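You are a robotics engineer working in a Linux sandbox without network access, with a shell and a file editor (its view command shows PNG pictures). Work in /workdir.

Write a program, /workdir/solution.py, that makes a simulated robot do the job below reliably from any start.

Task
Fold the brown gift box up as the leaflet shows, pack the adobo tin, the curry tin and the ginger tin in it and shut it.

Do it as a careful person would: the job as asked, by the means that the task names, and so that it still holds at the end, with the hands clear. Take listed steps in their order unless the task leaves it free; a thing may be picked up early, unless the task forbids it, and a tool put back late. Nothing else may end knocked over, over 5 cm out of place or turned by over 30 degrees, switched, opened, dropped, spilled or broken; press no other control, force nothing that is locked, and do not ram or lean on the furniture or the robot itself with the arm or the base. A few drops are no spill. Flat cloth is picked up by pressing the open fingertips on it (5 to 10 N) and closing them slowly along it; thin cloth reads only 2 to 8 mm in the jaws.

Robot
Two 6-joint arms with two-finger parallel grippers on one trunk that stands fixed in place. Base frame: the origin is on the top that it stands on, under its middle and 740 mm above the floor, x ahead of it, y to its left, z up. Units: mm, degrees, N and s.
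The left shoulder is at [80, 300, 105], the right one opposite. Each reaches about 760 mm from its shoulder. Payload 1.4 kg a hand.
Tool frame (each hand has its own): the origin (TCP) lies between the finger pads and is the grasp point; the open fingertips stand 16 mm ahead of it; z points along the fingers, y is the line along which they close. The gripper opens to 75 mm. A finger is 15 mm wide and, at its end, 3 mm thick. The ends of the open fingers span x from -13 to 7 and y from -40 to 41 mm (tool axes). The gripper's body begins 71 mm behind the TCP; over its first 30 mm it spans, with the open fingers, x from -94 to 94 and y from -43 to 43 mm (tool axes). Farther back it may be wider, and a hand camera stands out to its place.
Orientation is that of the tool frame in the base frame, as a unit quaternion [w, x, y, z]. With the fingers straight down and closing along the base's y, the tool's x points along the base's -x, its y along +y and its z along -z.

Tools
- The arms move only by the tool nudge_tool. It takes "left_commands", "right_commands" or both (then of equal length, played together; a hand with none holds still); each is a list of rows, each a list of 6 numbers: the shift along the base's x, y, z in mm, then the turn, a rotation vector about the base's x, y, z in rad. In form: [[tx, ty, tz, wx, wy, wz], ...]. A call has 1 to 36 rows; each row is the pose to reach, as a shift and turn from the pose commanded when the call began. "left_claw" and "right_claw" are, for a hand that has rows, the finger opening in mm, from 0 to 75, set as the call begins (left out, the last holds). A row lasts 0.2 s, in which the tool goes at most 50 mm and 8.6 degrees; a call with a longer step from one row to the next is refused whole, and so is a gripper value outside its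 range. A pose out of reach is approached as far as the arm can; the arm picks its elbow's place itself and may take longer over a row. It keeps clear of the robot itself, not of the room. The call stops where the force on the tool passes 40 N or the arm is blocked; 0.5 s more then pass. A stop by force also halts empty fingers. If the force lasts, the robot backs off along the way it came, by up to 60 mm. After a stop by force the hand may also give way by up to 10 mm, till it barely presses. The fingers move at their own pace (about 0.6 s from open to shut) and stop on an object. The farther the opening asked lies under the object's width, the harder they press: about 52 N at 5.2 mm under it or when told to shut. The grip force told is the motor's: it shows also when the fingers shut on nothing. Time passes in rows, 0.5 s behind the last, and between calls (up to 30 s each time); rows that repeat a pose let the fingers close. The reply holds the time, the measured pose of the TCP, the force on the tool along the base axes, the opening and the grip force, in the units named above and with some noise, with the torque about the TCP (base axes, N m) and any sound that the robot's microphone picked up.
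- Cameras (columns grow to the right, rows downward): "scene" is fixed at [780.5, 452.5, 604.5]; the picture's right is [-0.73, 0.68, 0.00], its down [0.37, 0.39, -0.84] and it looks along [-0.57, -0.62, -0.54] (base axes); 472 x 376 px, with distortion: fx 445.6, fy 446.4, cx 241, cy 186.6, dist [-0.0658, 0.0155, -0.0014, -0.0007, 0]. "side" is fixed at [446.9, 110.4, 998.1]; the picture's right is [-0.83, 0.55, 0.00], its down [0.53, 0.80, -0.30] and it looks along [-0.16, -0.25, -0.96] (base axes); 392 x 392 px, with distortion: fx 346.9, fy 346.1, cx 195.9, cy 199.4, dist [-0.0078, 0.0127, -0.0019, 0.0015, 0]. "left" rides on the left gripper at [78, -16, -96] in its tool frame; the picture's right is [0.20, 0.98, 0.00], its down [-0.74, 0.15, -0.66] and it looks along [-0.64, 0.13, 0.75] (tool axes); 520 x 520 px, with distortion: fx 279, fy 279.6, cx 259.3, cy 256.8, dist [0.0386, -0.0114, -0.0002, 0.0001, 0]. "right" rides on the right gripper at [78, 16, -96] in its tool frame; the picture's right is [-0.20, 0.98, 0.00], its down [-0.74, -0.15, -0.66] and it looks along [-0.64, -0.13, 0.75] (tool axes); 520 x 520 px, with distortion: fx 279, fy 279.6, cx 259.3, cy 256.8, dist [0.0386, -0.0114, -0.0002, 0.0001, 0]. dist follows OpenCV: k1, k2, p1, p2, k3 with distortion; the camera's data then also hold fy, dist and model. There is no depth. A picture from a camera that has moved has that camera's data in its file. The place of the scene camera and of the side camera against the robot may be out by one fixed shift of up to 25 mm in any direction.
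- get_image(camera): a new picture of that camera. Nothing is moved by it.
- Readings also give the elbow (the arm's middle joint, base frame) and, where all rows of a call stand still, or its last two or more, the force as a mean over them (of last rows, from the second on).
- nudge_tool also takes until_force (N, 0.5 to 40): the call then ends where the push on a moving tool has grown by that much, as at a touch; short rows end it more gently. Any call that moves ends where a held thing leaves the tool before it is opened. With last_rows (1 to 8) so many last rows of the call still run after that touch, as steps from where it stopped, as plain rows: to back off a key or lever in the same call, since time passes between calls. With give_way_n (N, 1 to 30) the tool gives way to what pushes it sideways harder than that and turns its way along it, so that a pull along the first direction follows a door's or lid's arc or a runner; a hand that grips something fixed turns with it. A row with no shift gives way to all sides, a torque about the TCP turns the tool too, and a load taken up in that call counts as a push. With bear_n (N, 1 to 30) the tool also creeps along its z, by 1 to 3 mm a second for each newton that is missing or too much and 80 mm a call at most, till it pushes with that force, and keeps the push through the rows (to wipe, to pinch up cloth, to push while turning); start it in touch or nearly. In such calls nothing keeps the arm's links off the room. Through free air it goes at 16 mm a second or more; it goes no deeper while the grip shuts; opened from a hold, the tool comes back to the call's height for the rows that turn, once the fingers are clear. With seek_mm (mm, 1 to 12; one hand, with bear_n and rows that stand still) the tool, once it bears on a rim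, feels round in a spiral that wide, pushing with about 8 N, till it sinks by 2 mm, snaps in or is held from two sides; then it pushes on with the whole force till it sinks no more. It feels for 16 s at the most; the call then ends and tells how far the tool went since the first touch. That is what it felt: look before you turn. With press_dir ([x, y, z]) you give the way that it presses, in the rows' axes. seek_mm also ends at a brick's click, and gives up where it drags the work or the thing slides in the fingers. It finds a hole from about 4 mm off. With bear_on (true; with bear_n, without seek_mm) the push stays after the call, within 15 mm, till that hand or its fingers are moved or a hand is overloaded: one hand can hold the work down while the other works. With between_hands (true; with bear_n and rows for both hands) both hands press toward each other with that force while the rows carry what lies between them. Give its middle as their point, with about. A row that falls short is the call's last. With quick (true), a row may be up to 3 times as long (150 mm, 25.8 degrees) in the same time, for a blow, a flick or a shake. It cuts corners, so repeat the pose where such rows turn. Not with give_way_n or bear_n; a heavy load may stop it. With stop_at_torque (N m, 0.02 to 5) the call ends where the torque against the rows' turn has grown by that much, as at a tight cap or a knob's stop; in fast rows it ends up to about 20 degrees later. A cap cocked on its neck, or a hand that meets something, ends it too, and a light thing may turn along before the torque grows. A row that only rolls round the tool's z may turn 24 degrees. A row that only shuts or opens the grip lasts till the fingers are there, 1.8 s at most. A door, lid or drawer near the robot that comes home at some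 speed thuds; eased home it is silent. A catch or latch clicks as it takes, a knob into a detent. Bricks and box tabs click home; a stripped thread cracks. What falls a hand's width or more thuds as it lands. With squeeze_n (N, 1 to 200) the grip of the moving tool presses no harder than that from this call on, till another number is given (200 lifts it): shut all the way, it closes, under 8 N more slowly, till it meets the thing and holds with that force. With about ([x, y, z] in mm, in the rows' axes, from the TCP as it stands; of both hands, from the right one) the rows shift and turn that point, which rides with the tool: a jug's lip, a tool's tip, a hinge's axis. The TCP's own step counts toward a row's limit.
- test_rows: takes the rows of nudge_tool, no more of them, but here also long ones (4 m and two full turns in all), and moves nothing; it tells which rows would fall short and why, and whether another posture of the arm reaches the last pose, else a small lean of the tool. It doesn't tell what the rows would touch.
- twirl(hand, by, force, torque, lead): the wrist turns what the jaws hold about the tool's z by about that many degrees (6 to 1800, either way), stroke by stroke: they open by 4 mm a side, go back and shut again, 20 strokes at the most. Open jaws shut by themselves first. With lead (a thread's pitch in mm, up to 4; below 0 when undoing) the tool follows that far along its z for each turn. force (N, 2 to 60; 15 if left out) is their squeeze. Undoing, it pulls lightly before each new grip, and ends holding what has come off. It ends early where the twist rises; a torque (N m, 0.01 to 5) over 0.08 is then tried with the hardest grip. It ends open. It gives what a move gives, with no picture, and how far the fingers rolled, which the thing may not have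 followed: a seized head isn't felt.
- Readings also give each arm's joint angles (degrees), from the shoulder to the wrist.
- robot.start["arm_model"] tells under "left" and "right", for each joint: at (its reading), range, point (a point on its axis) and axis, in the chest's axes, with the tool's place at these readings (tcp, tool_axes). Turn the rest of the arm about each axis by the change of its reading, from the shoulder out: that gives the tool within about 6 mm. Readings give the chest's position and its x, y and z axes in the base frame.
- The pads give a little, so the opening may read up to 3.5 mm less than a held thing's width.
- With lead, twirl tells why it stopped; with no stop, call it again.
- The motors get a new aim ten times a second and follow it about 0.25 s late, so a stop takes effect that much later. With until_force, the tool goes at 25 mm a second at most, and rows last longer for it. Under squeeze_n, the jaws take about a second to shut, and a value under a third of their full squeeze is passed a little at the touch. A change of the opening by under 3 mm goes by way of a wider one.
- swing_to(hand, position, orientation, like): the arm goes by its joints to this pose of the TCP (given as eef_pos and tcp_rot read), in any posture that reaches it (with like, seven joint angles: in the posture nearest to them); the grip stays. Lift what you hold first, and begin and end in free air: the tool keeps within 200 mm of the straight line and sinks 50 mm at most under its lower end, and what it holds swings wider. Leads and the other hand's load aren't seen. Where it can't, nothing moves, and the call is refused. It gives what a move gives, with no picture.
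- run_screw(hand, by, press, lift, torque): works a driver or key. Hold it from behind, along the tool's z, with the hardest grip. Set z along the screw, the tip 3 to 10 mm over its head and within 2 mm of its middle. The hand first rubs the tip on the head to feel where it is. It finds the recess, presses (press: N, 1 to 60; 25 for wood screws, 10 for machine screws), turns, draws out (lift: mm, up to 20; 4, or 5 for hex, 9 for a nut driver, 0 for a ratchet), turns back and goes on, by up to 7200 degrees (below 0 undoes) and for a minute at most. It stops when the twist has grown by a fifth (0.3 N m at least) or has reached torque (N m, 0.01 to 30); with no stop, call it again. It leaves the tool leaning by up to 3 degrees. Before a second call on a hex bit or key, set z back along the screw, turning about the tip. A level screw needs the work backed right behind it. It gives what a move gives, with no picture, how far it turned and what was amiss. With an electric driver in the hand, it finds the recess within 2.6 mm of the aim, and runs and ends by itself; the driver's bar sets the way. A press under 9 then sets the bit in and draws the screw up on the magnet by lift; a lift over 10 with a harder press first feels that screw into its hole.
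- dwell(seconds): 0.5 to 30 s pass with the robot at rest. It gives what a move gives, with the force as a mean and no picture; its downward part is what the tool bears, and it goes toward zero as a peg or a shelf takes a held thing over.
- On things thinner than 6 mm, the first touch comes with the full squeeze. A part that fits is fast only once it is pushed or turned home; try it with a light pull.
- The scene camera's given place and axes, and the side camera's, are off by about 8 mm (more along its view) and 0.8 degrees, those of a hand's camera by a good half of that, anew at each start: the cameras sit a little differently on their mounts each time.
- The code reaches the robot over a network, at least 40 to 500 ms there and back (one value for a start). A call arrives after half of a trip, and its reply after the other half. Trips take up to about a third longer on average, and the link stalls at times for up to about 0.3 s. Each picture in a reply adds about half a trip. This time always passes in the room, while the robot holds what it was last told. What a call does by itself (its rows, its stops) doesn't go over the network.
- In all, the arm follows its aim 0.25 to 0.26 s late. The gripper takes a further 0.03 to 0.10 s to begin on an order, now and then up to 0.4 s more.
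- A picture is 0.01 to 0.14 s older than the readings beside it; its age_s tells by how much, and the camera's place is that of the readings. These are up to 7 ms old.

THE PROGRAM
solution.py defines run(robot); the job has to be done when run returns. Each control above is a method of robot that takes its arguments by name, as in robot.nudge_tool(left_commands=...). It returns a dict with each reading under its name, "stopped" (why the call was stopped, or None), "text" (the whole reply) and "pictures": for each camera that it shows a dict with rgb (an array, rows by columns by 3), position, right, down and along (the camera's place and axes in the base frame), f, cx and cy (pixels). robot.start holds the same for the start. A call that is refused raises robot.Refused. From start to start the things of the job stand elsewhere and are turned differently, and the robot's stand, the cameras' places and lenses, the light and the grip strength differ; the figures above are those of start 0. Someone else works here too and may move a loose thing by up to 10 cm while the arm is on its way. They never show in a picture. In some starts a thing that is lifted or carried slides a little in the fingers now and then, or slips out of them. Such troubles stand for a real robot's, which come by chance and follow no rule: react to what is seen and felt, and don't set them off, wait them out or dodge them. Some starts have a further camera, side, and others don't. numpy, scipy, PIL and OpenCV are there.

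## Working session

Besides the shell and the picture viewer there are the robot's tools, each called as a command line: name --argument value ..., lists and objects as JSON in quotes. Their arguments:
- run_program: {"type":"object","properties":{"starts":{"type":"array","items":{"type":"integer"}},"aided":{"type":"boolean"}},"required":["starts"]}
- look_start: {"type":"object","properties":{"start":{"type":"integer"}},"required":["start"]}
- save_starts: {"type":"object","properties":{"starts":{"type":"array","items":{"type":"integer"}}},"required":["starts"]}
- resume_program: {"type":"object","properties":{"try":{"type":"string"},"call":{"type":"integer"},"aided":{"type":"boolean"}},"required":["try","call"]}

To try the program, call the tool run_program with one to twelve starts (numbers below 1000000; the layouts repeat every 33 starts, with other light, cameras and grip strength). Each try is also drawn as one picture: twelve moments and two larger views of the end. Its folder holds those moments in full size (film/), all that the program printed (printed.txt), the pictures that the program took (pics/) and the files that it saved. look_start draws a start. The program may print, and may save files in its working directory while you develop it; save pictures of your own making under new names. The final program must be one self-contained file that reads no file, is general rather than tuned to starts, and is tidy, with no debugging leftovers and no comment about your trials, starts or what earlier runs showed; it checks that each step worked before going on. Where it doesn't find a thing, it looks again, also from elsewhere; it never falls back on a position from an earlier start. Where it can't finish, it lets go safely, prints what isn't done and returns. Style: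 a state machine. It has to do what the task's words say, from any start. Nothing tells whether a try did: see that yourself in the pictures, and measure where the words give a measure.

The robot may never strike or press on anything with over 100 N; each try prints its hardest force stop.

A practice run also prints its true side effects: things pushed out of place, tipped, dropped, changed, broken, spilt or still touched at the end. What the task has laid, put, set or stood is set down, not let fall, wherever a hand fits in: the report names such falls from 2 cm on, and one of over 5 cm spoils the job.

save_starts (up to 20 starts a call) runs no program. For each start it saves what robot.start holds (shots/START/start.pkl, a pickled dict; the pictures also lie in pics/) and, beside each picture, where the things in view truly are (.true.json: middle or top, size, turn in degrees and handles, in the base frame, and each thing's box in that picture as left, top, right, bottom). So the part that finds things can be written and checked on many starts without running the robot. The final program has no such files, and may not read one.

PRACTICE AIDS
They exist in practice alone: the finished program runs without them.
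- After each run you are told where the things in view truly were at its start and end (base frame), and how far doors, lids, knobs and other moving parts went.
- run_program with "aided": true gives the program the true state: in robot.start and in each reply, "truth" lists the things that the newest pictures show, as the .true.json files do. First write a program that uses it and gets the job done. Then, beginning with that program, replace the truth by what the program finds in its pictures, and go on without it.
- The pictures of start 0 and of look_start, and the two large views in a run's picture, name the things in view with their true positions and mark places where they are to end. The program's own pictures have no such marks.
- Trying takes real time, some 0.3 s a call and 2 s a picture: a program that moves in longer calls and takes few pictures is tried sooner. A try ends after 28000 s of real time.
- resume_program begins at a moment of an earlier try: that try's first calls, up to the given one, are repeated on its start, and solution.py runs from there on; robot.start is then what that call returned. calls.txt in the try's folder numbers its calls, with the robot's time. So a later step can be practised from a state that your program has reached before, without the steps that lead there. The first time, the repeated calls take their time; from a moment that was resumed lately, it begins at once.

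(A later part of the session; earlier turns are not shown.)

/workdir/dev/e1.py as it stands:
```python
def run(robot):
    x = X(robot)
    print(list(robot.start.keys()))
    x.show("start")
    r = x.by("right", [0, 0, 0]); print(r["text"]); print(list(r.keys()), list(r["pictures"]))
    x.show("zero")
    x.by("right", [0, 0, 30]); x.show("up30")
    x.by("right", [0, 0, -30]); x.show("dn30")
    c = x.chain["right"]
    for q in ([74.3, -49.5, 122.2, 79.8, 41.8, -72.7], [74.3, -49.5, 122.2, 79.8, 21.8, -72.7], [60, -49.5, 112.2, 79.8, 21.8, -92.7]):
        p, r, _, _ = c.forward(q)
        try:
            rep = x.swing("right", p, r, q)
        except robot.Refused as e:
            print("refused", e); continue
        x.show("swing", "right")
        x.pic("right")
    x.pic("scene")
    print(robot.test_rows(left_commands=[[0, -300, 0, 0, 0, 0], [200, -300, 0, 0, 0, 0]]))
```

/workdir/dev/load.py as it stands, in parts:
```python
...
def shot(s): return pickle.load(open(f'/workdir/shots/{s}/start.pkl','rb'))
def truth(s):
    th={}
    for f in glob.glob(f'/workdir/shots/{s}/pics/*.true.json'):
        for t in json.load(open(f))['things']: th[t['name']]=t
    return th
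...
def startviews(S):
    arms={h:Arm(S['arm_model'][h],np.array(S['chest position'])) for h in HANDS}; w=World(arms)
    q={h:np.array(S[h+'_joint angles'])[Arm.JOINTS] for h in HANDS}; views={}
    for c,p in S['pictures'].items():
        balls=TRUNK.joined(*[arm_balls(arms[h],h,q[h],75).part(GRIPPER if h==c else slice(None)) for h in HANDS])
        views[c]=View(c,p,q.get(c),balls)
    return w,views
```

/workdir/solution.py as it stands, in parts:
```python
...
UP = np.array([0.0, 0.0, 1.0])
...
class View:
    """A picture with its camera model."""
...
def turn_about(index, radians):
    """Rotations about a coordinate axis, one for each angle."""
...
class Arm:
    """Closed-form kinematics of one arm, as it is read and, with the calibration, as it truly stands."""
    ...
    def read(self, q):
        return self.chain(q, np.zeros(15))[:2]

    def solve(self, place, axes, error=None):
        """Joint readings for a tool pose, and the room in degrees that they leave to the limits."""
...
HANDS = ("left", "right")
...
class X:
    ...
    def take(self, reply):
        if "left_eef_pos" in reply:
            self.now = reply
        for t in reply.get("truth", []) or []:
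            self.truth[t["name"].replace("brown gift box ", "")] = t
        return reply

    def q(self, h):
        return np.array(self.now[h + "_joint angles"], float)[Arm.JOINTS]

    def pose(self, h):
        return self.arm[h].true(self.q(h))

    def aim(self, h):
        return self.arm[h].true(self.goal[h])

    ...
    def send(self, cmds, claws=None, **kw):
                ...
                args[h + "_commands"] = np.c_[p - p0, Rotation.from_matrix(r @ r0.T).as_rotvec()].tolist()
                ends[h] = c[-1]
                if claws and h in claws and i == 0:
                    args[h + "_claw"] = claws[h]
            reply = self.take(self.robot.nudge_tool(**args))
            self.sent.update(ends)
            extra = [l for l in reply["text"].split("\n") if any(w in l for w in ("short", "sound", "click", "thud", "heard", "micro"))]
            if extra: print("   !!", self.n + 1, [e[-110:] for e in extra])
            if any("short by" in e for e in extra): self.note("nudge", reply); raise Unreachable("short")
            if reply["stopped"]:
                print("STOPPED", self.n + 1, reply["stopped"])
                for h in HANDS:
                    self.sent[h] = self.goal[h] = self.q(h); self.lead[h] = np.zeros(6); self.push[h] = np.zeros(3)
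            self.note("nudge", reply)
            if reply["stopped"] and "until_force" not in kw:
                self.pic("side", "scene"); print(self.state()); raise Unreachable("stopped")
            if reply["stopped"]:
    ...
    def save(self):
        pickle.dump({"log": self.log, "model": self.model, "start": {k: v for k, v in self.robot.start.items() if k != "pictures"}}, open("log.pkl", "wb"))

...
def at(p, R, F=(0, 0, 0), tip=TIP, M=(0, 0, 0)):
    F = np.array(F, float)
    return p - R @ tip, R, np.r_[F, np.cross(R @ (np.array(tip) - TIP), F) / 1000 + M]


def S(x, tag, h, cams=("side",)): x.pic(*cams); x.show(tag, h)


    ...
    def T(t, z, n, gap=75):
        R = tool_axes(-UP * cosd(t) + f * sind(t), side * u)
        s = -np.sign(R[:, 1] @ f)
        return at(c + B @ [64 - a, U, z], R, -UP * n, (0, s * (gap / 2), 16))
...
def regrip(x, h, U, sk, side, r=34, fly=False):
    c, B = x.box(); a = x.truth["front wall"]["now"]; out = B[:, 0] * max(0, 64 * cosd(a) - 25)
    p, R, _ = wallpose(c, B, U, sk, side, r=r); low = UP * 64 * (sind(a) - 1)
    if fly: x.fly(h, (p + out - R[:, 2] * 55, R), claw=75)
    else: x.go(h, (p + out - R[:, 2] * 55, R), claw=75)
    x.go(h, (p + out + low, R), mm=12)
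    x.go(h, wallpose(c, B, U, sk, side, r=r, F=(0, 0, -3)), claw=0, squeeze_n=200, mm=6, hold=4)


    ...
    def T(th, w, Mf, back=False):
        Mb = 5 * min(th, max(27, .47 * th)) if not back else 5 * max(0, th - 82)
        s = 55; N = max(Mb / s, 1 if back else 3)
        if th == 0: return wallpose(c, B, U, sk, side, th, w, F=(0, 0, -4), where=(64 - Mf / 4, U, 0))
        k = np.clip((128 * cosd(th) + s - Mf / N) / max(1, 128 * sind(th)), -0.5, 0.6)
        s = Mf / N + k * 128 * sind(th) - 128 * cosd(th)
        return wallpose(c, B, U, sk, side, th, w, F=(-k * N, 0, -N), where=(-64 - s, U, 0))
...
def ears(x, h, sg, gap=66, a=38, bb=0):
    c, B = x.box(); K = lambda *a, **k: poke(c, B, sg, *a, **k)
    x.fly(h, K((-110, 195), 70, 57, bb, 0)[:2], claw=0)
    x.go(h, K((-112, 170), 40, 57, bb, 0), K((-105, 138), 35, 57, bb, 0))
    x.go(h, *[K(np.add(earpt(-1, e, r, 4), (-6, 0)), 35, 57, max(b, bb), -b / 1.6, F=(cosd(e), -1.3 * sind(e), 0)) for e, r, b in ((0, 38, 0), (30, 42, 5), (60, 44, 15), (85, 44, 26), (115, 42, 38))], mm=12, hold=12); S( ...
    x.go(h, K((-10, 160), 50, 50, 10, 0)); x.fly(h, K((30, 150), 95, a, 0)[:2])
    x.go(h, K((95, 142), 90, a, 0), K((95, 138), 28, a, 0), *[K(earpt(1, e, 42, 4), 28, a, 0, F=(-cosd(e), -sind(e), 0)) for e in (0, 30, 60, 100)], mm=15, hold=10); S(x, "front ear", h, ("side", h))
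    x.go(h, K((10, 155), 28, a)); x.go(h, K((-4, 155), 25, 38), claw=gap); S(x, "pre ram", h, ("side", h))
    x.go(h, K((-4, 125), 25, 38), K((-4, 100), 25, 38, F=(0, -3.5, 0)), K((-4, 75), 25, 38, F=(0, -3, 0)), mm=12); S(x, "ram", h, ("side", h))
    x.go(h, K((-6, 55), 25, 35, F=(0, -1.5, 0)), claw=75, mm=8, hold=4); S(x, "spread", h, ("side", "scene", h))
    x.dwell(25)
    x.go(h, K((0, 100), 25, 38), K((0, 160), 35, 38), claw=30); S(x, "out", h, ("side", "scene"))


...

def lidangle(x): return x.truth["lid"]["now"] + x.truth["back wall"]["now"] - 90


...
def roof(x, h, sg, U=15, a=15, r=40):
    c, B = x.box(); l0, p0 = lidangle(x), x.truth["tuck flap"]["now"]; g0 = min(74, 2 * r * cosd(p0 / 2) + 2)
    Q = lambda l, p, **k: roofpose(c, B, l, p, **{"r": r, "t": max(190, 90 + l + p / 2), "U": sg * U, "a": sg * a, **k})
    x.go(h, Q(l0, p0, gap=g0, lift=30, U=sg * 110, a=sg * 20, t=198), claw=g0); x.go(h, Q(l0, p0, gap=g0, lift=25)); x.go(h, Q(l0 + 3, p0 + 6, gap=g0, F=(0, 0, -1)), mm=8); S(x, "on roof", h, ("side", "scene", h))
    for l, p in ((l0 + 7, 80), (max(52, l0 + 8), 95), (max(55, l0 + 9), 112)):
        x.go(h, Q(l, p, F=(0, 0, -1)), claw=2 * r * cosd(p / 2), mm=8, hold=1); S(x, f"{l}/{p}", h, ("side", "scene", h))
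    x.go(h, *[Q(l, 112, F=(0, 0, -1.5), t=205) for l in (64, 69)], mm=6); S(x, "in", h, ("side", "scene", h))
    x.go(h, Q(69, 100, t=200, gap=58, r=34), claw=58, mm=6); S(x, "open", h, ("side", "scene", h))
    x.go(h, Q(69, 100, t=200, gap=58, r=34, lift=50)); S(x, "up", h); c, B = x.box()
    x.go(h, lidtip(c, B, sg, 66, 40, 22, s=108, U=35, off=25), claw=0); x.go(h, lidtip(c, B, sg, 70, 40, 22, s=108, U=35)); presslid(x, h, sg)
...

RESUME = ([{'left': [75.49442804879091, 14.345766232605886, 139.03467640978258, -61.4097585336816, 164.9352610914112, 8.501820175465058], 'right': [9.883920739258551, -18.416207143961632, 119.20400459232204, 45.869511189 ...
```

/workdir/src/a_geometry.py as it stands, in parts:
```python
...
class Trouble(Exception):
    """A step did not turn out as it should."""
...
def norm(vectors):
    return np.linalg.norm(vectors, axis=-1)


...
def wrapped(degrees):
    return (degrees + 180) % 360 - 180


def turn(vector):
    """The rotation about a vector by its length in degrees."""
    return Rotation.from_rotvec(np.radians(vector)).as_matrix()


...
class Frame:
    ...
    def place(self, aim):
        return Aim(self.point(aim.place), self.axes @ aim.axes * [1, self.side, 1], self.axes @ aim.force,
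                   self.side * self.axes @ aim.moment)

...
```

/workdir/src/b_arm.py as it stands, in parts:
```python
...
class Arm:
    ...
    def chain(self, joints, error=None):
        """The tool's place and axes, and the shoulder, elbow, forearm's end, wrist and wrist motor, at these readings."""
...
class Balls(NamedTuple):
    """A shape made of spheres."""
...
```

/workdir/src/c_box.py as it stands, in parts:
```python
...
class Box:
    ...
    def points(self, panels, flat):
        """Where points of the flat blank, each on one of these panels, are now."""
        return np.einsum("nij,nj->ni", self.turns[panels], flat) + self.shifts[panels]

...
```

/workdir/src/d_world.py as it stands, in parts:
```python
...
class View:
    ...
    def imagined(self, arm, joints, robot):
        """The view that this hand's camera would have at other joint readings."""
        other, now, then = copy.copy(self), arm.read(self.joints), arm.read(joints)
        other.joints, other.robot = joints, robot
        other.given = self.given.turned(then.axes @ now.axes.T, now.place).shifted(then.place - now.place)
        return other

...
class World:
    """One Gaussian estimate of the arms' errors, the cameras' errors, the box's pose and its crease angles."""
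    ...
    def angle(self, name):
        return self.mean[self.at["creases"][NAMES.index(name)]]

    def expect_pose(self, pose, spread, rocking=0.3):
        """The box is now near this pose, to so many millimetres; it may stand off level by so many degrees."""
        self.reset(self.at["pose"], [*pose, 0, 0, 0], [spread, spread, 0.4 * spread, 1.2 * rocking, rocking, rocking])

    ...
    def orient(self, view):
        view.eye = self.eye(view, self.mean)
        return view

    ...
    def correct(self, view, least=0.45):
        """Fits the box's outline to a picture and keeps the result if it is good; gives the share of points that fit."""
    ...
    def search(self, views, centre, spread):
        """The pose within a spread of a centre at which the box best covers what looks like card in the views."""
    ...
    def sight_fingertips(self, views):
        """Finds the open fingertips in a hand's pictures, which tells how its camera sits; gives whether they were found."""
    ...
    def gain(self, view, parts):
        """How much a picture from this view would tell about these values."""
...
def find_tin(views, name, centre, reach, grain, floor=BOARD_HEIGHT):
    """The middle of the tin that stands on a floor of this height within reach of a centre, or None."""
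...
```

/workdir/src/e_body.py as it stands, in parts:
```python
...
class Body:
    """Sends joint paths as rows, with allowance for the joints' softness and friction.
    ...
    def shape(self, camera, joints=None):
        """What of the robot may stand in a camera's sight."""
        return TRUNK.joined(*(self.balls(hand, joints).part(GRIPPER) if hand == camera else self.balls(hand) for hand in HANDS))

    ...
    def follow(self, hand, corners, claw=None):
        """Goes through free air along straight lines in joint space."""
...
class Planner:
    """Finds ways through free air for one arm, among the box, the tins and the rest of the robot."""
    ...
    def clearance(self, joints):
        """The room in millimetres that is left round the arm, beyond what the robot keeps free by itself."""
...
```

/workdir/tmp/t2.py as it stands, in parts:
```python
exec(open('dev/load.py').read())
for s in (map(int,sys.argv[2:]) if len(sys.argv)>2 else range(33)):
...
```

```bash
cd /workdir; cat > src/g_job.py <<'E'


# ------------------------------------------------------------------------------------------------------------ the job

class Worker:
    """Looks at the table and gets the hands about on it."""

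    def __init__(self, robot):
        self.body = Body(robot)
        self.world = World(self.body.arms)
        self.random = np.random.default_rng(1)
        self.views = {camera: View(camera, picture, self.body.joints(camera) if camera in HANDS else None, self.body.shape(camera))
                      for camera, picture in robot.start["pictures"].items()}
        self.fixed = [camera for camera in ("side", "scene") if camera in self.views]
        self.album = {hand: [self.views[hand]] for hand in HANDS}
        self.tins, self.board, self.edge = {}, [], None
        self.near, self.far = "right", "left"

    def look(self, *cameras):
        """Takes pictures and corrects the estimate with them; gives how well each one fits."""
        for camera in cameras:
            self.views[camera] = self.body.picture(camera)
        return [self.world.correct(self.views[camera]) or 0 for camera in cameras]

    def planner(self, hand, gap=None, load=None):
        things = np.array([*self.tins.values(), *self.board, (0, 0, 0)])
        outermost = max([300, *(-SIDE[self.far] * things[:, 1])]) + 100
        sides = sorted([-SIDE[self.near] * 610, -SIDE[self.far] * outermost])
        bounds = np.array([(-70, sides[0], 0), (900, sides[1], 800)])
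        gap = max(self.body.gap(hand), gap or 0)
        return Planner(self.body, hand, self.world.box(), Balls(things, np.full(len(things), 28.0)), bounds, gap, load)

    def travel(self, hand, aim, claw=None, margin=25, load=None):
        joints, room = self.body.arms[hand].solve(aim)
        if room < 1.5:
            raise Trouble(f"the {hand} arm can't reach {aim.place.round()}")
        self.body.follow(hand, self.planner(hand, claw, load).way(joints, margin, self.random), claw)

    def viewpoints(self, hand, targets, distances, margin):
        """Free and reachable joint readings at which a hand's camera faces one of these points."""
        count = 1500
        tilt, heading, roll = self.random.uniform([0, 0, 0], [65, 360, 360], (count, 3)).T
        axes = turn_about(2, heading) @ turn_about(1, 180 - tilt) @ turn_about(2, roll)
        distance = self.random.uniform(*distances, count)
        seen = np.c_[78 - 0.26 * distance, np.zeros(count), 0.97 * distance - 96]
        places = targets[self.random.integers(len(targets), size=count)] - np.einsum("nij,nj->ni", axes, seen)
        joints, room = self.body.arms[hand].solve(Aim(places, axes))
        joints = joints[room > 8]
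        return joints[self.planner(hand, 75).clearance(joints) > margin] if len(joints) else joints

    def inspect(self, hand, parts, margin=35, effort=0.002):
        """Takes a picture from the viewpoint that tells most about these values; gives how well it fits."""
        box = self.world.box()
        choices = self.viewpoints(hand, box.points(RIM_PANEL, np.c_[RIM, np.zeros(len(RIM))]), (190, 340), margin)[:45]
        worth = [self.world.gain(self.views[hand].imagined(self.body.arms[hand], joints, self.body.shape(hand, joints)), parts)
                 - effort * norm((joints - self.body.joints(hand)) * Planner.LEVERS) for joints in choices]
        for best in np.argsort(worth)[::-1][:3]:
            try:
                self.travel(hand, self.body.arms[hand].true(choices[best]), 75, margin)
            except Trouble:
                continue
            return self.look(hand)[0]
        return 0

    def calibrate(self, hand, count):
        parts = np.r_[self.world.at[hand + " arm"], self.world.at[hand]]
        for _ in range(count):
            self.inspect(hand, parts, 50)
            self.album[hand].append(self.views[hand])
E
cat > dev/debug.py <<'E'


# ---- development layer (never part of the final program)
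import base64, io, pickle, time, zlib, traceback
np.set_printoptions(suppress=True, precision=1, linewidth=200)


class Recorder:
    Refused = Exception

    def __init__(self, robot):
        self._robot, self.start, self.log, self.n, self.truth, self.job = robot, robot.start, [], 0, {}, None
        self.Refused = robot.Refused
        self.take(robot.start)

    def take(self, reply):
        for t in reply.get("truth") or []:
            self.truth[t["name"].replace("brown gift box ", "")] = dict(t, n=self.n)

    def __getattr__(self, name):
        def call(**args):
            reply = getattr(self._robot, name)(**args)
            self.n += 1
            self.take(reply)
            body = self.job.body if self.job else None
            self.log.append({"n": self.n, "kind": name, "args": args, "reply": {k: v for k, v in reply.items() if k != "pictures"},
                             "sent": body and copy.deepcopy((body.sent, body.goal, body.lead)), "mean": body and self.job.world.mean.copy()})
            for line in reply["text"].split("\n"):
                if any(w in line for w in ("short by", "heard")) and name != "test_rows": print("   !!", self.n, line[-120:])
            if reply["stopped"]: print("   STOP", self.n, reply["stopped"][:130])
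            return reply
        return call


class Loader(pickle.Unpickler):
    def find_class(self, module, name):
        return globals()[name] if name in OWN else super().find_class(module, name)


OWN = [k for k, v in list(globals().items()) if isinstance(v, type) and v.__module__ == Trouble.__module__]


class Dumper(pickle.Pickler):
    def persistent_id(self, obj):
        if isinstance(obj, type) and obj.__name__ in OWN: return "c" + obj.__name__
        if isinstance(obj, Recorder): return "robot"
        if isinstance(obj, np.ndarray) and obj.ndim == 3 and obj.size > 300000: return ("image", obj.shape)
        if isinstance(obj, dict) and "pictures" in obj: return ("reply", {k: v for k, v in obj.items() if k not in ("pictures", "truth")})


def dumped(job):
    out = io.BytesIO(); Dumper(out).dump(job); return zlib.compress(out.getvalue())


def loaded(data, robot):
    class L(pickle.Unpickler):
        def persistent_load(self, key):
            if key == "robot": return robot
            if isinstance(key, str): return globals()[key[1:]]
            return np.zeros(key[1], np.float32) if key[0] == "image" else key[1]
    return L(io.BytesIO(zlib.decompress(data))).load()


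def short(name): return "".join(w[0] for w in name.split())


TRUE_NAMES = {"front": "front wall", "back": "back wall", "lid": "lid", "flap": "tuck flap"}
for _s in HANDS: TRUE_NAMES.update({f"{_s} {a}": f"{_s} {b}" for a, b in (("front ear", "front ear"), ("back ear", "back ear"), ("outer", "outer wall"), ("top", "wall top"), ("inner", "inner wall"), ("wing", "wing"))})


def report(job, tag=""):
    rec, w = job.body.robot, job.world
    b = rec.truth.get("brown gift box"); p = w.mean[w.at["pose"]]
    text = f"{rec.n} {tag} est {p[0]:.0f},{p[1]:.0f},{p[2] % 360:.0f}"
    if b: text += f" err {p[0] - b['centre'][0]:.0f},{p[1] - b['centre'][1]:.0f},{wrapped(p[2] - b['yaw']):.0f} t{b['tilt']}"
    for name, true in TRUE_NAMES.items():
        t = rec.truth.get(true, {}).get("now")
        if abs(w.angle(name)) > 3 or abs(t or 0) > 3:
            key = (name, round(w.angle(name) / 4), t and round(t / 4))
            if key not in SHOWN or abs(w.angle(name) - (t or 0)) > 8: text += f" {short(name) if ' ' in name else name[:2]}={w.angle(name):.0f}" + ("" if t is None else f"/{t:.0f}")
            SHOWN.add(key)
    print(text)


SHOWN = set()
E
cat > dev/x1.py <<'E'


def run(robot):
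    rec = Recorder(robot); job = rec.job = Worker(rec); w = job.world
    try:
        w.expect_pose((280, 0, 90), 20, 0.02)
        w.expect_pose(w.search([job.views[c] for c in job.fixed], np.array([290, 0, 180]), np.array([170, 450, 180])), 25, 0.02)
        for c in job.fixed + list(HANDS): w.correct(job.views[c])
        for n in TINS:
            p = find_tin([w.orient(job.views[c]) for c in job.fixed], n, np.array([200, 150, 0]), 600, 4)
            if p is not None and p[0] < 450: job.tins[n] = p
        if (w.pose[1] + np.mean([p[1] for p in job.tins.values()])) / 2 > 270: job.near, job.far = job.far, job.near
        for hand in (job.near, job.far):
            home = job.body.pose(hand); t = time.process_time()
            job.calibrate(hand, 14)
            print(hand, w.sight_fingertips(job.album[hand]), w.mean[w.at[hand + " arm"]], w.mean[w.at[hand]], time.process_time() - t)
            job.travel(hand, Aim.of(np.array([300, -SIDE[hand] * (450 if hand == job.near else 320), 130]), -UP, -AHEAD))
        report(job)
    except Trouble as e:
        print("TROUBLE", e)
    finally:
        pickle.dump({"log": rec.log, "start": {k: v for k, v in robot.start.items() if k != "pictures"}}, open("log.pkl", "wb"))
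E
cat > dev/b.sh <<'E'
#!/bin/bash
# b.sh [extra files]: development build
cd /workdir; cat src/*.py dev/debug.py "$@" > solution.py; python3 -c "exec(open('solution.py').read())"
E
chmod +x dev/b.sh; dev/b.sh dev/x1.py; cat > dev/fake.py <<'E'
"""A kinematic stand-in for the robot: follows the rows exactly and returns the start's pictures."""
class Fake:
    class Refused(Exception): pass
    def __init__(self, S):
        self.start=S; self.arms={h:Arm(S['arm_model'][h],np.array(S['chest position'])) for h in HANDS}
        self.now={k:v for k,v in S.items() if k!='pictures'}; self.q={h:np.array(S[h+'_joint angles'])[Arm.JOINTS] for h in HANDS}; self.q0=dict(self.q); self.time=0; self.calls=0
    def nudge_tool(self,**a):
        n=0
        for h in HANDS:
            rows=a.get(h+'_commands')
            if rows:
                p=self.arms[h].read(self.q[h]); r=np.array(rows[-1]); n=len(rows)
                self.q[h]=self.arms[h].solve(Aim(p.place+r[:3],turn(np.degrees(r[3:]))@p.axes))[0]
                j=np.zeros(7); j[Arm.JOINTS]=self.q[h]; self.now[h+'_joint angles']=j.tolist()
                if h+'_claw' in a: self.now[h+'_finger_gap']=a[h+'_claw']
        self.time+=.2*n+.8; self.calls+=1
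        return dict(self.now,text='',stopped=None)
    def dwell(self,seconds): self.time+=seconds; return dict(self.now,text='',stopped=None)
    def get_image(self,camera):
        p=dict(self.start['pictures'][camera]); p['rgb']=p['rgb']*0
        if camera in HANDS:
            a,b=self.arms[camera].read(self.q0[camera]),self.arms[camera].read(self.q[camera]); T=b.axes@a.axes.T
            p['position']=b.place+T@(p['position']-a.place)
            for k in ('right','down','along'): p[k]=T@p[k]
        return {'pictures':{camera:p},'text':'','stopped':None}
E
cat > tmp/t3.py <<'E'
exec(open('dev/load.py').read()); exec(open('dev/fake.py').read()); exec(open('dev/debug.py').read()); exec(open('dev/x1.py').read().replace('"log.pkl"','"/dev/null"').replace('w.sight_fingertips(job.album[hand])','0'))
f=Fake(shot(int(sys.argv[1]))); run(f); print(f.time,f.calls)
E
time python3 tmp/t3.py 0
```

```text
right 0 [-0.3  0.   0.3  1.6  1.3  0.8 -1.9 -0.5  0.2 -0.  -0.   0.  -0.  -0.   0.   0.1 -0.  -0. ] [ 1.  -0.3 -0.5  0.1  0.1  0.1] 16.81589629
left 0 [0. 0. 0. 0. 0. 0. 0. 0. 0. 0. 0. 0. 0. 0. 0. 0. 0. 0.] [0. 0. 0. 0. 0. 0.] 15.692112345000002
61  est 280,-242,59
113.6 33
real	0m18.311s
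user	0m34.915s
sys	0m0.539s
```

run_program --starts '[0,5,11,27,24]' --aided true

```text
start 0: the program ran to its end; ended at 128 s after 59 calls; force stops 0; side effects: none; picture: runs/083_start0/film.png
truly, at the start (base frame, mm): brown gift box middle [286.0, -243.0, 2.0], turned 59.0 degrees; adobo tin middle [342.0, 112.0, 17.0], turned 40.0 degrees; brown gift box inside top [282.0, -241.0, 3.0], turned 59.0 degrees; curry tin middle [276.0, 170.0, 17.0], turned 49.0 degrees; ginger tin middle [209.0, 227.0, 17.0], turned 58.0 degrees; brown gift box front wall middle [368.0, -292.0, 2.0], turned to 0.0 degrees (shut 90.0, open 0.0); brown gift box right front ear middle [433.0, -181.0, 2.0], turned to -0.0 degrees (shut 90.0, open 0.0); brown gift box left front ear middle [301.0, -402.0, 2.0], turned to -0.0 degrees (shut 90.0, open 0.0); white tin board middle [276.0, 170.0, 4.0], turned 49.0 degrees; brown gift box right outer wall middle [355.0, -126.0, 2.0], turned to 0.0 degrees (shut 90.0, open 0.0); brown gift box left outer wall middle [216.0, -359.0, 2.0], turned to 0.0 degrees (shut 90.0, open 0.0); brown gift box right wall top middle [374.0, -95.0, 2.0], turned to 0.0 degrees (shut 90.0, open 0.0); brown gift box back wall middle [203.0, -193.0, 2.0], turned to -0.0 degrees (shut 90.0, open 0.0); brown gift box left wall top middle [197.0, -390.0, 2.0], turned to 0.0 degrees (shut 90.0, open 0.0); brown gift box right inner wall middle [392.0, -65.0, 2.0], turned to 0.0 degrees (shut 90.0, open 0.0); brown gift box right back ear middle [270.0, -83.0, 2.0], turned to 0.0 degrees (shut 90.0, open 0.0)
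truly, at the end (base frame, mm): brown gift box middle [286.0, -243.0, 2.0], turned 59.0 degrees; adobo tin middle [342.0, 112.0, 17.0], turned 40.0 degrees; brown gift box inside top [282.0, -241.0, 3.0], turned 59.0 degrees; curry tin middle [276.0, 170.0, 17.0], turned 49.0 degrees; ginger tin middle [209.0, 227.0, 17.0], turned 58.0 degrees; brown gift box left front ear middle [301.0, -402.0, 2.0], turned to -0.0 degrees (shut 90.0, open 0.0); brown gift box left wall top middle [197.0, -390.0, 2.0], turned to 0.0 degrees (shut 90.0, open 0.0); brown gift box left outer wall middle [216.0, -359.0, 2.0], turned to 0.0 degrees (shut 90.0, open 0.0); brown gift box left inner wall middle [179.0, -420.0, 2.0], turned to 0.0 degrees (shut 90.0, open 0.0); white tin board middle [276.0, 170.0, 4.0], turned 49.0 degrees; brown gift box front wall middle [368.0, -292.0, 2.0], turned to 0.0 degrees (shut 90.0, open 0.0); brown gift box left back ear middle [138.0, -304.0, 2.0], turned to 0.0 degrees (shut 90.0, open 0.0); brown gift box back wall middle [203.0, -193.0, 2.0], turned to -0.0 degrees (shut 90.0, open 0.0); brown gift box right front ear middle [433.0, -181.0, 2.0], turned to -0.0 degrees (shut 90.0, open 0.0); brown gift box left lid wing middle [61.0, -244.0, 2.0], turned to 0.0 degrees (shut 90.0, open 0.0); brown gift box right outer wall middle [355.0, -126.0, 2.0], turned to 0.0 degrees (shut 90.0, open 0.0)
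truly, parts that move: brown gift box front wall turns from 90 (shut) to 0 (open) degrees: 0 at the start, 0 to 0 on the way, 0 at the end; brown gift box right front ear turns from 90 (shut) to 0 (open) degrees: -0 at the start, -0 to -0 on the way, -0 at the end; brown gift box left front ear turns from 90 (shut) to 0 (open) degrees: -0 at the start, -0 to -0 on the way, -0 at the end; brown gift box right outer wall turns from 90 (shut) to 0 (open) degrees: 0 at the start, 0 to 0 on the way, 0 at the end; brown gift box left outer wall turns from 90 (shut) to 0 (open) degrees: 0 at the start, 0 to 0 on the way, 0 at the end; brown gift box right wall top turns from 90 (shut) to 0 (open) degrees: 0 at the start, 0 to 0 on the way, 0 at the end; brown gift box back wall turns from 90 (shut) to 0 (open) degrees: -0 at the start, -0 to -0 on the way, -0 at the end; brown gift box left wall top turns from 90 (shut) to 0 (open) degrees: 0 at the start, 0 to 0 on the way, 0 at the end
right True [ 0.1 -0.5  0.8  2.8  1.8  2.1  1.2  1.  -0.8 -0.2 -0.1 -0.6 -0.1 -1.3  0.1  0.5  0.5  0. ] [ 1.9 -2.6  1.8  0.4 -0.3 -0. ] 8.839839658999999
left True [ 0.5 -0.   0.7  0.5  1.5  0.3 -5.  -1.1 -0.4  0.3 -0.9 -1.2 -0.4  0.2  0.4 -0.1  0.7  0.6] [-9.1  4.3  5.8 -0.1 -0.5  0. ] 9.995462123
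59  est 274,-243,59 err -12,0,0 t0

start 5: the program ran to its end; ended at 139 s after 61 calls; force stops 0; side effects: none; picture: runs/083_start5/film.png
truly, at the start (base frame, mm): brown gift box middle [264.0, 146.0, 2.0], turned 64.0 degrees; adobo tin middle [369.0, 609.0, 17.0], turned 64.0 degrees; brown gift box inside top [261.0, 148.0, 3.0], turned 64.0 degrees; curry tin middle [285.0, 635.0, 17.0], turned 73.0 degrees; ginger tin middle [201.0, 661.0, 17.0], turned 82.0 degrees; brown gift box right inner wall middle [356.0, 332.0, 2.0], turned to 0.0 degrees (shut 90.0, open 0.0); brown gift box right wall top middle [340.0, 300.0, 2.0], turned to 0.0 degrees (shut 90.0, open 0.0); brown gift box right front ear middle [407.0, 220.0, 2.0], turned to -0.0 degrees (shut 90.0, open 0.0); brown gift box right outer wall middle [324.0, 268.0, 2.0], turned to 0.0 degrees (shut 90.0, open 0.0); brown gift box right back ear middle [236.0, 304.0, 2.0], turned to 0.0 degrees (shut 90.0, open 0.0); brown gift box front wall middle [351.0, 104.0, 2.0], turned to 0.0 degrees (shut 90.0, open 0.0); brown gift box back wall middle [178.0, 189.0, 2.0], turned to -0.0 degrees (shut 90.0, open 0.0); brown gift box right lid wing middle [143.0, 336.0, 2.0], turned to 0.0 degrees (shut 90.0, open 0.0); brown gift box left front ear middle [293.0, -11.0, 2.0], turned to -0.0 degrees (shut 90.0, open 0.0); brown gift box lid middle [93.0, 231.0, 2.0], turned to 0.0 degrees (shut 90.0, open 0.0); brown gift box left outer wall middle [204.0, 24.0, 2.0], turned to 0.0 degrees (shut 90.0, open 0.0)
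truly, at the end (base frame, mm): brown gift box middle [264.0, 146.0, 2.0], turned 64.0 degrees; adobo tin middle [369.0, 609.0, 17.0], turned 64.0 degrees; brown gift box inside top [261.0, 148.0, 3.0], turned 64.0 degrees; curry tin middle [285.0, 635.0, 17.0], turned 73.0 degrees; ginger tin middle [201.0, 661.0, 17.0], turned 82.0 degrees; brown gift box right inner wall middle [356.0, 332.0, 2.0], turned to 0.0 degrees (shut 90.0, open 0.0); brown gift box right wall top middle [340.0, 300.0, 2.0], turned to 0.0 degrees (shut 90.0, open 0.0); brown gift box right back ear middle [236.0, 304.0, 2.0], turned to 0.0 degrees (shut 90.0, open 0.0); white tin board middle [285.0, 635.0, 4.0], turned 73.0 degrees; brown gift box right outer wall middle [324.0, 268.0, 2.0], turned to 0.0 degrees (shut 90.0, open 0.0); brown gift box right lid wing middle [143.0, 336.0, 2.0], turned to 0.0 degrees (shut 90.0, open 0.0); brown gift box right front ear middle [407.0, 220.0, 2.0], turned to -0.0 degrees (shut 90.0, open 0.0); brown gift box back wall middle [178.0, 189.0, 2.0], turned to -0.0 degrees (shut 90.0, open 0.0); brown gift box left front ear middle [293.0, -11.0, 2.0], turned to -0.0 degrees (shut 90.0, open 0.0); brown gift box lid middle [93.0, 231.0, 2.0], turned to 0.0 degrees (shut 90.0, open 0.0); brown gift box left inner wall middle [173.0, -40.0, 2.0], turned to 0.0 degrees (shut 90.0, open 0.0)
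truly, parts that move: brown gift box right inner wall turns from 90 (shut) to 0 (open) degrees: 0 at the start, 0 to 0 on the way, 0 at the end; brown gift box right wall top turns from 90 (shut) to 0 (open) degrees: 0 at the start, 0 to 0 on the way, 0 at the end; brown gift box right front ear turns from 90 (shut) to 0 (open) degrees: -0 at the start, -0 to -0 on the way, -0 at the end; brown gift box right outer wall turns from 90 (shut) to 0 (open) degrees: 0 at the start, 0 to 0 on the way, 0 at the end; brown gift box right back ear turns from 90 (shut) to 0 (open) degrees: 0 at the start, 0 to 0 on the way, 0 at the end; brown gift box front wall turns from 90 (shut) to 0 (open) degrees: 0 at the start, 0 to 0 on the way, 0 at the end; brown gift box back wall turns from 90 (shut) to 0 (open) degrees: -0 at the start, -0 to -0 on the way, -0 at the end; brown gift box right lid wing turns from 90 (shut) to 0 (open) degrees: 0 at the start, 0 to 0 on the way, 0 at the end
left True [-0.5 -0.3  0.7  5.2 -1.5  1.9  7.  -0.7 -3.4 -0.3 -0.4  0.   0.5  0.9  0.2  0.2  0.8  0.6] [-2.9  4.   7.4 -0.1 -0.3 -0.5] 9.002380399
   STOP 44 stopped in row 11 (right hand): the arm was blocked (forearm on something outside); the commanded pose is now the measured one
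   STOP 53 stopped in row 15 (right hand): the arm was blocked (forearm on something outside); the commanded pose is now the measured one
   STOP 58 stopped in row 28 (right hand): the arm was blocked; the commanded pose is now the measured one
right True [ 0.6 -0.4  1.2 -0.6  1.   2.7 -6.5 -0.   0.6 -0.1 -0.7  0.   1.3 -0.6  0.5  0.   0.5 -0.3] [-4.   0.   2.8 -0.1  0.3 -0.1] 9.971018142
61  est 251,147,64 err -13,1,0 t0

start 11: the program ran to its end; ended at 115 s after 58 calls; force stops 0; side effects: none; picture: runs/083_start11/film.png
truly, at the start (base frame, mm): brown gift box middle [300.0, -229.0, 2.0], turned 102.0 degrees; adobo tin middle [159.0, 82.0, 17.0], turned -77.0 degrees; brown gift box inside top [296.0, -230.0, 3.0], turned 102.0 degrees; curry tin middle [240.0, 115.0, 17.0], turned -68.0 degrees; ginger tin middle [322.0, 149.0, 17.0], turned -59.0 degrees; brown gift box left front ear middle [419.0, -336.0, 2.0], turned to -0.0 degrees (shut 90.0, open 0.0); brown gift box front wall middle [394.0, -210.0, 2.0], turned to 0.0 degrees (shut 90.0, open 0.0); brown gift box left outer wall middle [327.0, -362.0, 2.0], turned to 0.0 degrees (shut 90.0, open 0.0); brown gift box left wall top middle [334.0, -398.0, 2.0], turned to 0.0 degrees (shut 90.0, open 0.0); brown gift box left inner wall middle [341.0, -432.0, 2.0], turned to 0.0 degrees (shut 90.0, open 0.0); brown gift box left back ear middle [232.0, -374.0, 2.0], turned to 0.0 degrees (shut 90.0, open 0.0); brown gift box back wall middle [205.0, -249.0, 2.0], turned to -0.0 degrees (shut 90.0, open 0.0); brown gift box right front ear middle [367.0, -84.0, 2.0], turned to -0.0 degrees (shut 90.0, open 0.0); white tin board middle [240.0, 115.0, 4.0], turned -68.0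 degrees; brown gift box right outer wall middle [273.0, -96.0, 2.0], turned to 0.0 degrees (shut 90.0, open 0.0); brown gift box right wall top middle [265.0, -61.0, 2.0], turned to 0.0 degrees (shut 90.0, open 0.0)
truly, at the end (base frame, mm): brown gift box middle [300.0, -229.0, 2.0], turned 102.0 degrees; adobo tin middle [159.0, 82.0, 17.0], turned -77.0 degrees; brown gift box inside top [296.0, -230.0, 3.0], turned 102.0 degrees; curry tin middle [240.0, 115.0, 17.0], turned -68.0 degrees; ginger tin middle [322.0, 149.0, 17.0], turned -59.0 degrees; brown gift box left inner wall middle [341.0, -432.0, 2.0], turned to 0.0 degrees (shut 90.0, open 0.0); brown gift box left wall top middle [334.0, -398.0, 2.0], turned to 0.0 degrees (shut 90.0, open 0.0); brown gift box left outer wall middle [327.0, -362.0, 2.0], turned to 0.0 degrees (shut 90.0, open 0.0); brown gift box left back ear middle [232.0, -374.0, 2.0], turned to 0.0 degrees (shut 90.0, open 0.0); brown gift box left front ear middle [419.0, -336.0, 2.0], turned to -0.0 degrees (shut 90.0, open 0.0); brown gift box left lid wing middle [135.0, -382.0, 2.0], turned to 0.0 degrees (shut 90.0, open 0.0); white tin board middle [240.0, 115.0, 4.0], turned -68.0 degrees; brown gift box back wall middle [205.0, -249.0, 2.0], turned to -0.0 degrees (shut 90.0, open 0.0); brown gift box front wall middle [394.0, -210.0, 2.0], turned to 0.0 degrees (shut 90.0, open 0.0); brown gift box lid middle [112.0, -268.0, 2.0], turned to -0.0 degrees (shut 90.0, open 0.0); brown gift box tuck flap middle [23.0, -286.0, 2.0], turned to -0.0 degrees (shut 90.0, open 0.0)
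truly, parts that move: brown gift box left front ear turns from 90 (shut) to 0 (open) degrees: -0 at the start, -0 to -0 on the way, -0 at the end; brown gift box front wall turns from 90 (shut) to 0 (open) degrees: 0 at the start, 0 to 0 on the way, 0 at the end; brown gift box left outer wall turns from 90 (shut) to 0 (open) degrees: 0 at the start, 0 to 0 on the way, 0 at the end; brown gift box left wall top turns from 90 (shut) to 0 (open) degrees: 0 at the start, 0 to 0 on the way, 0 at the end; brown gift box left inner wall turns from 90 (shut) to 0 (open) degrees: 0 at the start, 0 to 0 on the way, 0 at the end; brown gift box left back ear turns from 90 (shut) to 0 (open) degrees: 0 at the start, 0 to 0 on the way, 0 at the end; brown gift box back wall turns from 90 (shut) to 0 (open) degrees: -0 at the start, -0 to -0 on the way, -0 at the end; brown gift box right front ear turns from 90 (shut) to 0 (open) degrees: -0 at the start, -0 to -0 on the way, -0 at the end
right True [-0.2  0.6 -0.1 -0.1 -0.5 -1.7 -1.6 -5.9  2.4  0.1 -0.9  0.2  0.1  0.7  0.5  0.3  0.9 -0.8] [-0.6 -7.6  4.5 -0.1  0.1  0.2] 8.309031661999999
left True [ 1.  -0.3 -0.7  0.9  2.6  1.7 -0.8 -2.6 -4.8  0.1 -0.4 -2.1 -0.2 -0.8  0.5  0.2  0.3  0.1] [-4.3  3.8  8.6  0.  -0.3  0.1] 9.361415670000001
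58  est 295,-234,101 err -5,-5,-1 t0

start 27: the program ran to its end; ended at 115 s after 58 calls; force stops 0; side effects: none; picture: runs/083_start27/film.png
truly, at the start (base frame, mm): brown gift box middle [265.0, -307.0, 2.0], turned 125.0 degrees; adobo tin middle [375.0, 114.0, 17.0], turned 110.0 degrees; brown gift box inside top [262.0, -309.0, 3.0], turned 125.0 degrees; curry tin middle [297.0, 72.0, 17.0], turned 119.0 degrees; ginger tin middle [220.0, 30.0, 17.0], turned 128.0 degrees; brown gift box left front ear middle [417.0, -359.0, 2.0], turned to -0.0 degrees (shut 90.0, open 0.0); brown gift box front wall middle [344.0, -252.0, 2.0], turned to 0.0 degrees (shut 90.0, open 0.0); brown gift box left outer wall middle [342.0, -419.0, 2.0], turned to 0.0 degrees (shut 90.0, open 0.0); brown gift box left wall top middle [363.0, -448.0, 2.0], turned to 0.0 degrees (shut 90.0, open 0.0); brown gift box left inner wall middle [383.0, -477.0, 2.0], turned to 0.0 degrees (shut 90.0, open 0.0); brown gift box right front ear middle [270.0, -147.0, 2.0], turned to -0.0 degrees (shut 90.0, open 0.0); brown gift box left back ear middle [260.0, -467.0, 2.0], turned to 0.0 degrees (shut 90.0, open 0.0); brown gift box back wall middle [186.0, -362.0, 2.0], turned to -0.0 degrees (shut 90.0, open 0.0); brown gift box right outer wall middle [187.0, -195.0, 2.0], turned to 0.0 degrees (shut 90.0, open 0.0); white tin board middle [297.0, 72.0, 4.0], turned 119.0 degrees; brown gift box right wall top middle [167.0, -166.0, 2.0], turned to 0.0 degrees (shut 90.0, open 0.0)
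truly, at the end (base frame, mm): brown gift box middle [265.0, -307.0, 2.0], turned 125.0 degrees; adobo tin middle [375.0, 114.0, 17.0], turned 110.0 degrees; brown gift box inside top [262.0, -309.0, 3.0], turned 125.0 degrees; curry tin middle [297.0, 72.0, 17.0], turned 119.0 degrees; ginger tin middle [220.0, 30.0, 17.0], turned 128.0 degrees; brown gift box left back ear middle [260.0, -467.0, 2.0], turned to 0.0 degrees (shut 90.0, open 0.0); brown gift box left outer wall middle [342.0, -419.0, 2.0], turned to 0.0 degrees (shut 90.0, open 0.0); brown gift box left wall top middle [363.0, -448.0, 2.0], turned to 0.0 degrees (shut 90.0, open 0.0); brown gift box left inner wall middle [383.0, -477.0, 2.0], turned to 0.0 degrees (shut 90.0, open 0.0); brown gift box left lid wing middle [173.0, -512.0, 2.0], turned to 0.0 degrees (shut 90.0, open 0.0); brown gift box back wall middle [186.0, -362.0, 2.0], turned to -0.0 degrees (shut 90.0, open 0.0); brown gift box left front ear middle [417.0, -359.0, 2.0], turned to -0.0 degrees (shut 90.0, open 0.0); brown gift box lid middle [108.0, -416.0, 2.0], turned to 0.0 degrees (shut 90.0, open 0.0); brown gift box front wall middle [344.0, -252.0, 2.0], turned to 0.0 degrees (shut 90.0, open 0.0); white tin board middle [297.0, 72.0, 4.0], turned 119.0 degrees; brown gift box tuck flap middle [33.0, -468.0, 2.0], turned to -0.0 degrees (shut 90.0, open 0.0)
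truly, parts that move: brown gift box left front ear turns from 90 (shut) to 0 (open) degrees: -0 at the start, -0 to -0 on the way, -0 at the end; brown gift box front wall turns from 90 (shut) to 0 (open) degrees: 0 at the start, 0 to 0 on the way, 0 at the end; brown gift box left outer wall turns from 90 (shut) to 0 (open) degrees: 0 at the start, 0 to 0 on the way, 0 at the end; brown gift box left wall top turns from 90 (shut) to 0 (open) degrees: 0 at the start, 0 to 0 on the way, 0 at the end; brown gift box left inner wall turns from 90 (shut) to 0 (open) degrees: 0 at the start, 0 to 0 on the way, 0 at the end; brown gift box right front ear turns from 90 (shut) to 0 (open) degrees: -0 at the start, -0 to -0 on the way, -0 at the end; brown gift box left back ear turns from 90 (shut) to 0 (open) degrees: 0 at the start, 0 to 0 on the way, 0 at the end; brown gift box back wall turns from 90 (shut) to 0 (open) degrees: -0 at the start, -0 to -0 on the way, -0 at the end
right True [ 0.2 -0.6  0.1 -0.4  0.8  1.   2.  -0.9  0.3  0.1 -0.4 -0.1 -0.9  0.5  0.9  0.6  0.7 -0.6] [ 4.3  4.7 -5.6  0.1 -0.4  0.3] 8.943066923
left True [ 0.6 -0.  -0.1 -1.   1.6 -1.3 -0.7 -2.4 -2.2  0.4 -1.  -0.5  0.5 -1.5  0.3  0.5  0.6  0.1] [ 2.8 -4.4  1.8  0.3  0.4  0.1] 5.963576865999999
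58  est 264,-307,125 err -1,-0,-0 t0

start 24: the program ran to its end; ended at 123 s after 58 calls; force stops 0; side effects: none; picture: runs/083_start24/film.png
truly, at the start (base frame, mm): brown gift box middle [325.0, 6.0, 2.0], turned 112.0 degrees; adobo tin middle [277.0, 308.0, 17.0], turned 20.0 degrees; brown gift box inside top [321.0, 4.0, 3.0], turned 112.0 degrees; curry tin middle [234.0, 385.0, 17.0], turned 29.0 degrees; ginger tin middle [192.0, 462.0, 17.0], turned 38.0 degrees; brown gift box left inner wall middle [401.0, -187.0, 2.0], turned to 0.0 degrees (shut 90.0, open 0.0); brown gift box left wall top middle [388.0, -154.0, 2.0], turned to 0.0 degrees (shut 90.0, open 0.0); brown gift box left outer wall middle [375.0, -121.0, 2.0], turned to 0.0 degrees (shut 90.0, open 0.0); brown gift box left back ear middle [284.0, -149.0, 2.0], turned to 0.0 degrees (shut 90.0, open 0.0); brown gift box left front ear middle [461.0, -79.0, 2.0], turned to -0.0 degrees (shut 90.0, open 0.0); white tin board middle [234.0, 385.0, 4.0], turned 29.0 degrees; brown gift box left lid wing middle [189.0, -173.0, 2.0], turned to 0.0 degrees (shut 90.0, open 0.0); brown gift box back wall middle [235.0, -30.0, 2.0], turned to -0.0 degrees (shut 90.0, open 0.0); brown gift box front wall middle [414.0, 41.0, 2.0], turned to 0.0 degrees (shut 90.0, open 0.0); brown gift box lid middle [147.0, -65.0, 2.0], turned to -0.0 degrees (shut 90.0, open 0.0); brown gift box tuck flap middle [62.0, -99.0, 2.0], turned to -0.0 degrees (shut 90.0, open 0.0)
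truly, at the end (base frame, mm): brown gift box middle [325.0, 6.0, 2.0], turned 112.0 degrees; adobo tin middle [277.0, 308.0, 17.0], turned 20.0 degrees; brown gift box inside top [321.0, 4.0, 3.0], turned 112.0 degrees; curry tin middle [234.0, 385.0, 17.0], turned 29.0 degrees; ginger tin middle [192.0, 462.0, 17.0], turned 38.0 degrees; white tin board middle [234.0, 385.0, 4.0], turned 29.0 degrees; brown gift box right inner wall middle [248.0, 198.0, 2.0], turned to 0.0 degrees (shut 90.0, open 0.0); brown gift box right wall top middle [261.0, 166.0, 2.0], turned to 0.0 degrees (shut 90.0, open 0.0); brown gift box right front ear middle [366.0, 161.0, 2.0], turned to -0.0 degrees (shut 90.0, open 0.0); brown gift box right outer wall middle [275.0, 132.0, 2.0], turned to 0.0 degrees (shut 90.0, open 0.0); brown gift box right back ear middle [189.0, 90.0, 2.0], turned to 0.0 degrees (shut 90.0, open 0.0); brown gift box left inner wall middle [401.0, -187.0, 2.0], turned to 0.0 degrees (shut 90.0, open 0.0); brown gift box front wall middle [414.0, 41.0, 2.0], turned to 0.0 degrees (shut 90.0, open 0.0); brown gift box left lid wing middle [189.0, -173.0, 2.0], turned to 0.0 degrees (shut 90.0, open 0.0); brown gift box left back ear middle [284.0, -149.0, 2.0], turned to 0.0 degrees (shut 90.0, open 0.0); brown gift box left wall top middle [388.0, -154.0, 2.0], turned to 0.0 degrees (shut 90.0, open 0.0)
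truly, parts that move: brown gift box left inner wall turns from 90 (shut) to 0 (open) degrees: 0 at the start, 0 to 0 on the way, 0 at the end; brown gift box left wall top turns from 90 (shut) to 0 (open) degrees: 0 at the start, 0 to 0 on the way, 0 at the end; brown gift box left outer wall turns from 90 (shut) to 0 (open) degrees: 0 at the start, 0 to 0 on the way, 0 at the end; brown gift box left back ear turns from 90 (shut) to 0 (open) degrees: 0 at the start, 0 to 0 on the way, 0 at the end; brown gift box left front ear turns from 90 (shut) to 0 (open) degrees: -0 at the start, -0 to -0 on the way, -0 at the end; brown gift box left lid wing turns from 90 (shut) to 0 (open) degrees: 0 at the start, 0 to 0 on the way, 0 at the end; brown gift box back wall turns from 90 (shut) to 0 (open) degrees: -0 at the start, -0 to -0 on the way, -0 at the end; brown gift box front wall turns from 90 (shut) to 0 (open) degrees: 0 at the start, 0 to 0 on the way, 0 at the end
right True [ 1.1 -0.   0.5  2.7  3.1 -0.9  1.4  4.5 -0.3 -0.1 -0.7 -0.7  0.2 -1.2  0.7  0.4  0.4 -0.4] [-4.7  3.  -4.8  0.  -0.4 -0.1] 8.997061568
left True [ 0.1 -0.4  0.6  1.4  0.1  0.8 -2.   0.1 -3.3  0.  -0.8 -1.4  0.4 -1.7  0.7 -0.   0.7  0.6] [-12.2   3.6   8.    0.1   0.3   0.2] 9.320672654000001
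58  est 311,6,112 err -14,-0,-0 t0
```

```bash
cd /workdir; ls runs | tail -5
```

```text
083_start0
083_start11
083_start24
083_start27
083_start5
```

```bash
cd /workdir; cat >> dev/load.py <<'E'
def rdir(run,start=None): return sorted(glob.glob(f'/workdir/runs/{run:03d}_start{"*" if start is None else start}'))[0]
def rlog(d): return pickle.load(open(d+'/log.pkl','rb'))
def rpic(d,n,cam):
    p=json.load(open(f'{d}/pics/{n:03d}_{cam}.json')); p['rgb']=np.array(Image.open(f'{d}/pics/{n:03d}_{cam}.png').convert('RGB')); return p
def rq(reply,h): return np.array(reply[h+'_joint angles'])[Arm.JOINTS]
E
cat > tmp/t4.py <<'E'
exec(open('dev/load.py').read())
d=rdir(83,5); L=rlog(d); print(sorted(os.listdir(d+'/pics'))[:12])
arm=Arm(L['start']['arm_model']['right'],np.array([0,0,105.]))
for e in L['log']:
    if e['reply']['stopped']:
        q=rq(e['reply'],'right'); p,R,pts=arm.chain(q); print(e['n'],q,'tcp',p,'elbow',pts[1],'fore',pts[2],'wrist',pts[3], e['reply']['right_wrist_force'])
for t in truth(5).values():
    if 'gift' not in t['name']: print(t)
E
python3 tmp/t4.py
```

```text
['000_left.json', '000_left.png', '000_right.json', '000_right.png', '000_scene.json', '000_scene.png', '000_side.json', '000_side.png', '003_left.json', '003_left.png', '006_left.json', '006_left.png']
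44 [ 50.9 -50.9 130.8  63.   85.8  80.6] tcp [ 132.2 -123.2  180.5] elbow [ -56.6 -443.5  271.5] fore [  88.8 -264.5  373.5] wrist [ 117.  -229.8  314.5] [-0.5, -0.3, 0.8]
53 [ 69.3 -46.6 143.   41.   96.8  41.6] tcp [128.4 -92.5 117.9] elbow [  -0.8 -460.8  286.4] fore [  87.7 -226.8  318.7] wrist [ 105.4 -179.9  264.3] [0.9, -0.8, -0.4]
58 [ 79.5 -44.7 138.2  51.8 103.6 -93.2] tcp [ 179.2 -105.7  153.8] elbow [  29.8 -463.   292.7] fore [  75.  -219.   337.6] wrist [  82.7 -177.5  276.8] [-0.9, 0.6, -3.2]
{'name': 'adobo tin', 'centre': [369.0, 609.0, 17.0], 'size': [51.0, 51.0, 18.0], 'yaw': 64.0, 'tilt': 0, 'foot_top_z': [8.0, 26.0]}
{'name': 'curry tin', 'centre': [285.0, 635.0, 17.0], 'size': [51.0, 51.0, 18.0], 'yaw': 73.0, 'tilt': 0, 'foot_top_z': [8.0, 26.0]}
{'name': 'ginger tin', 'centre': [201.0, 661.0, 17.0], 'size': [51.0, 51.0, 18.0], 'yaw': 82.0, 'tilt': 0, 'foot_top_z': [8.0, 26.0]}
```

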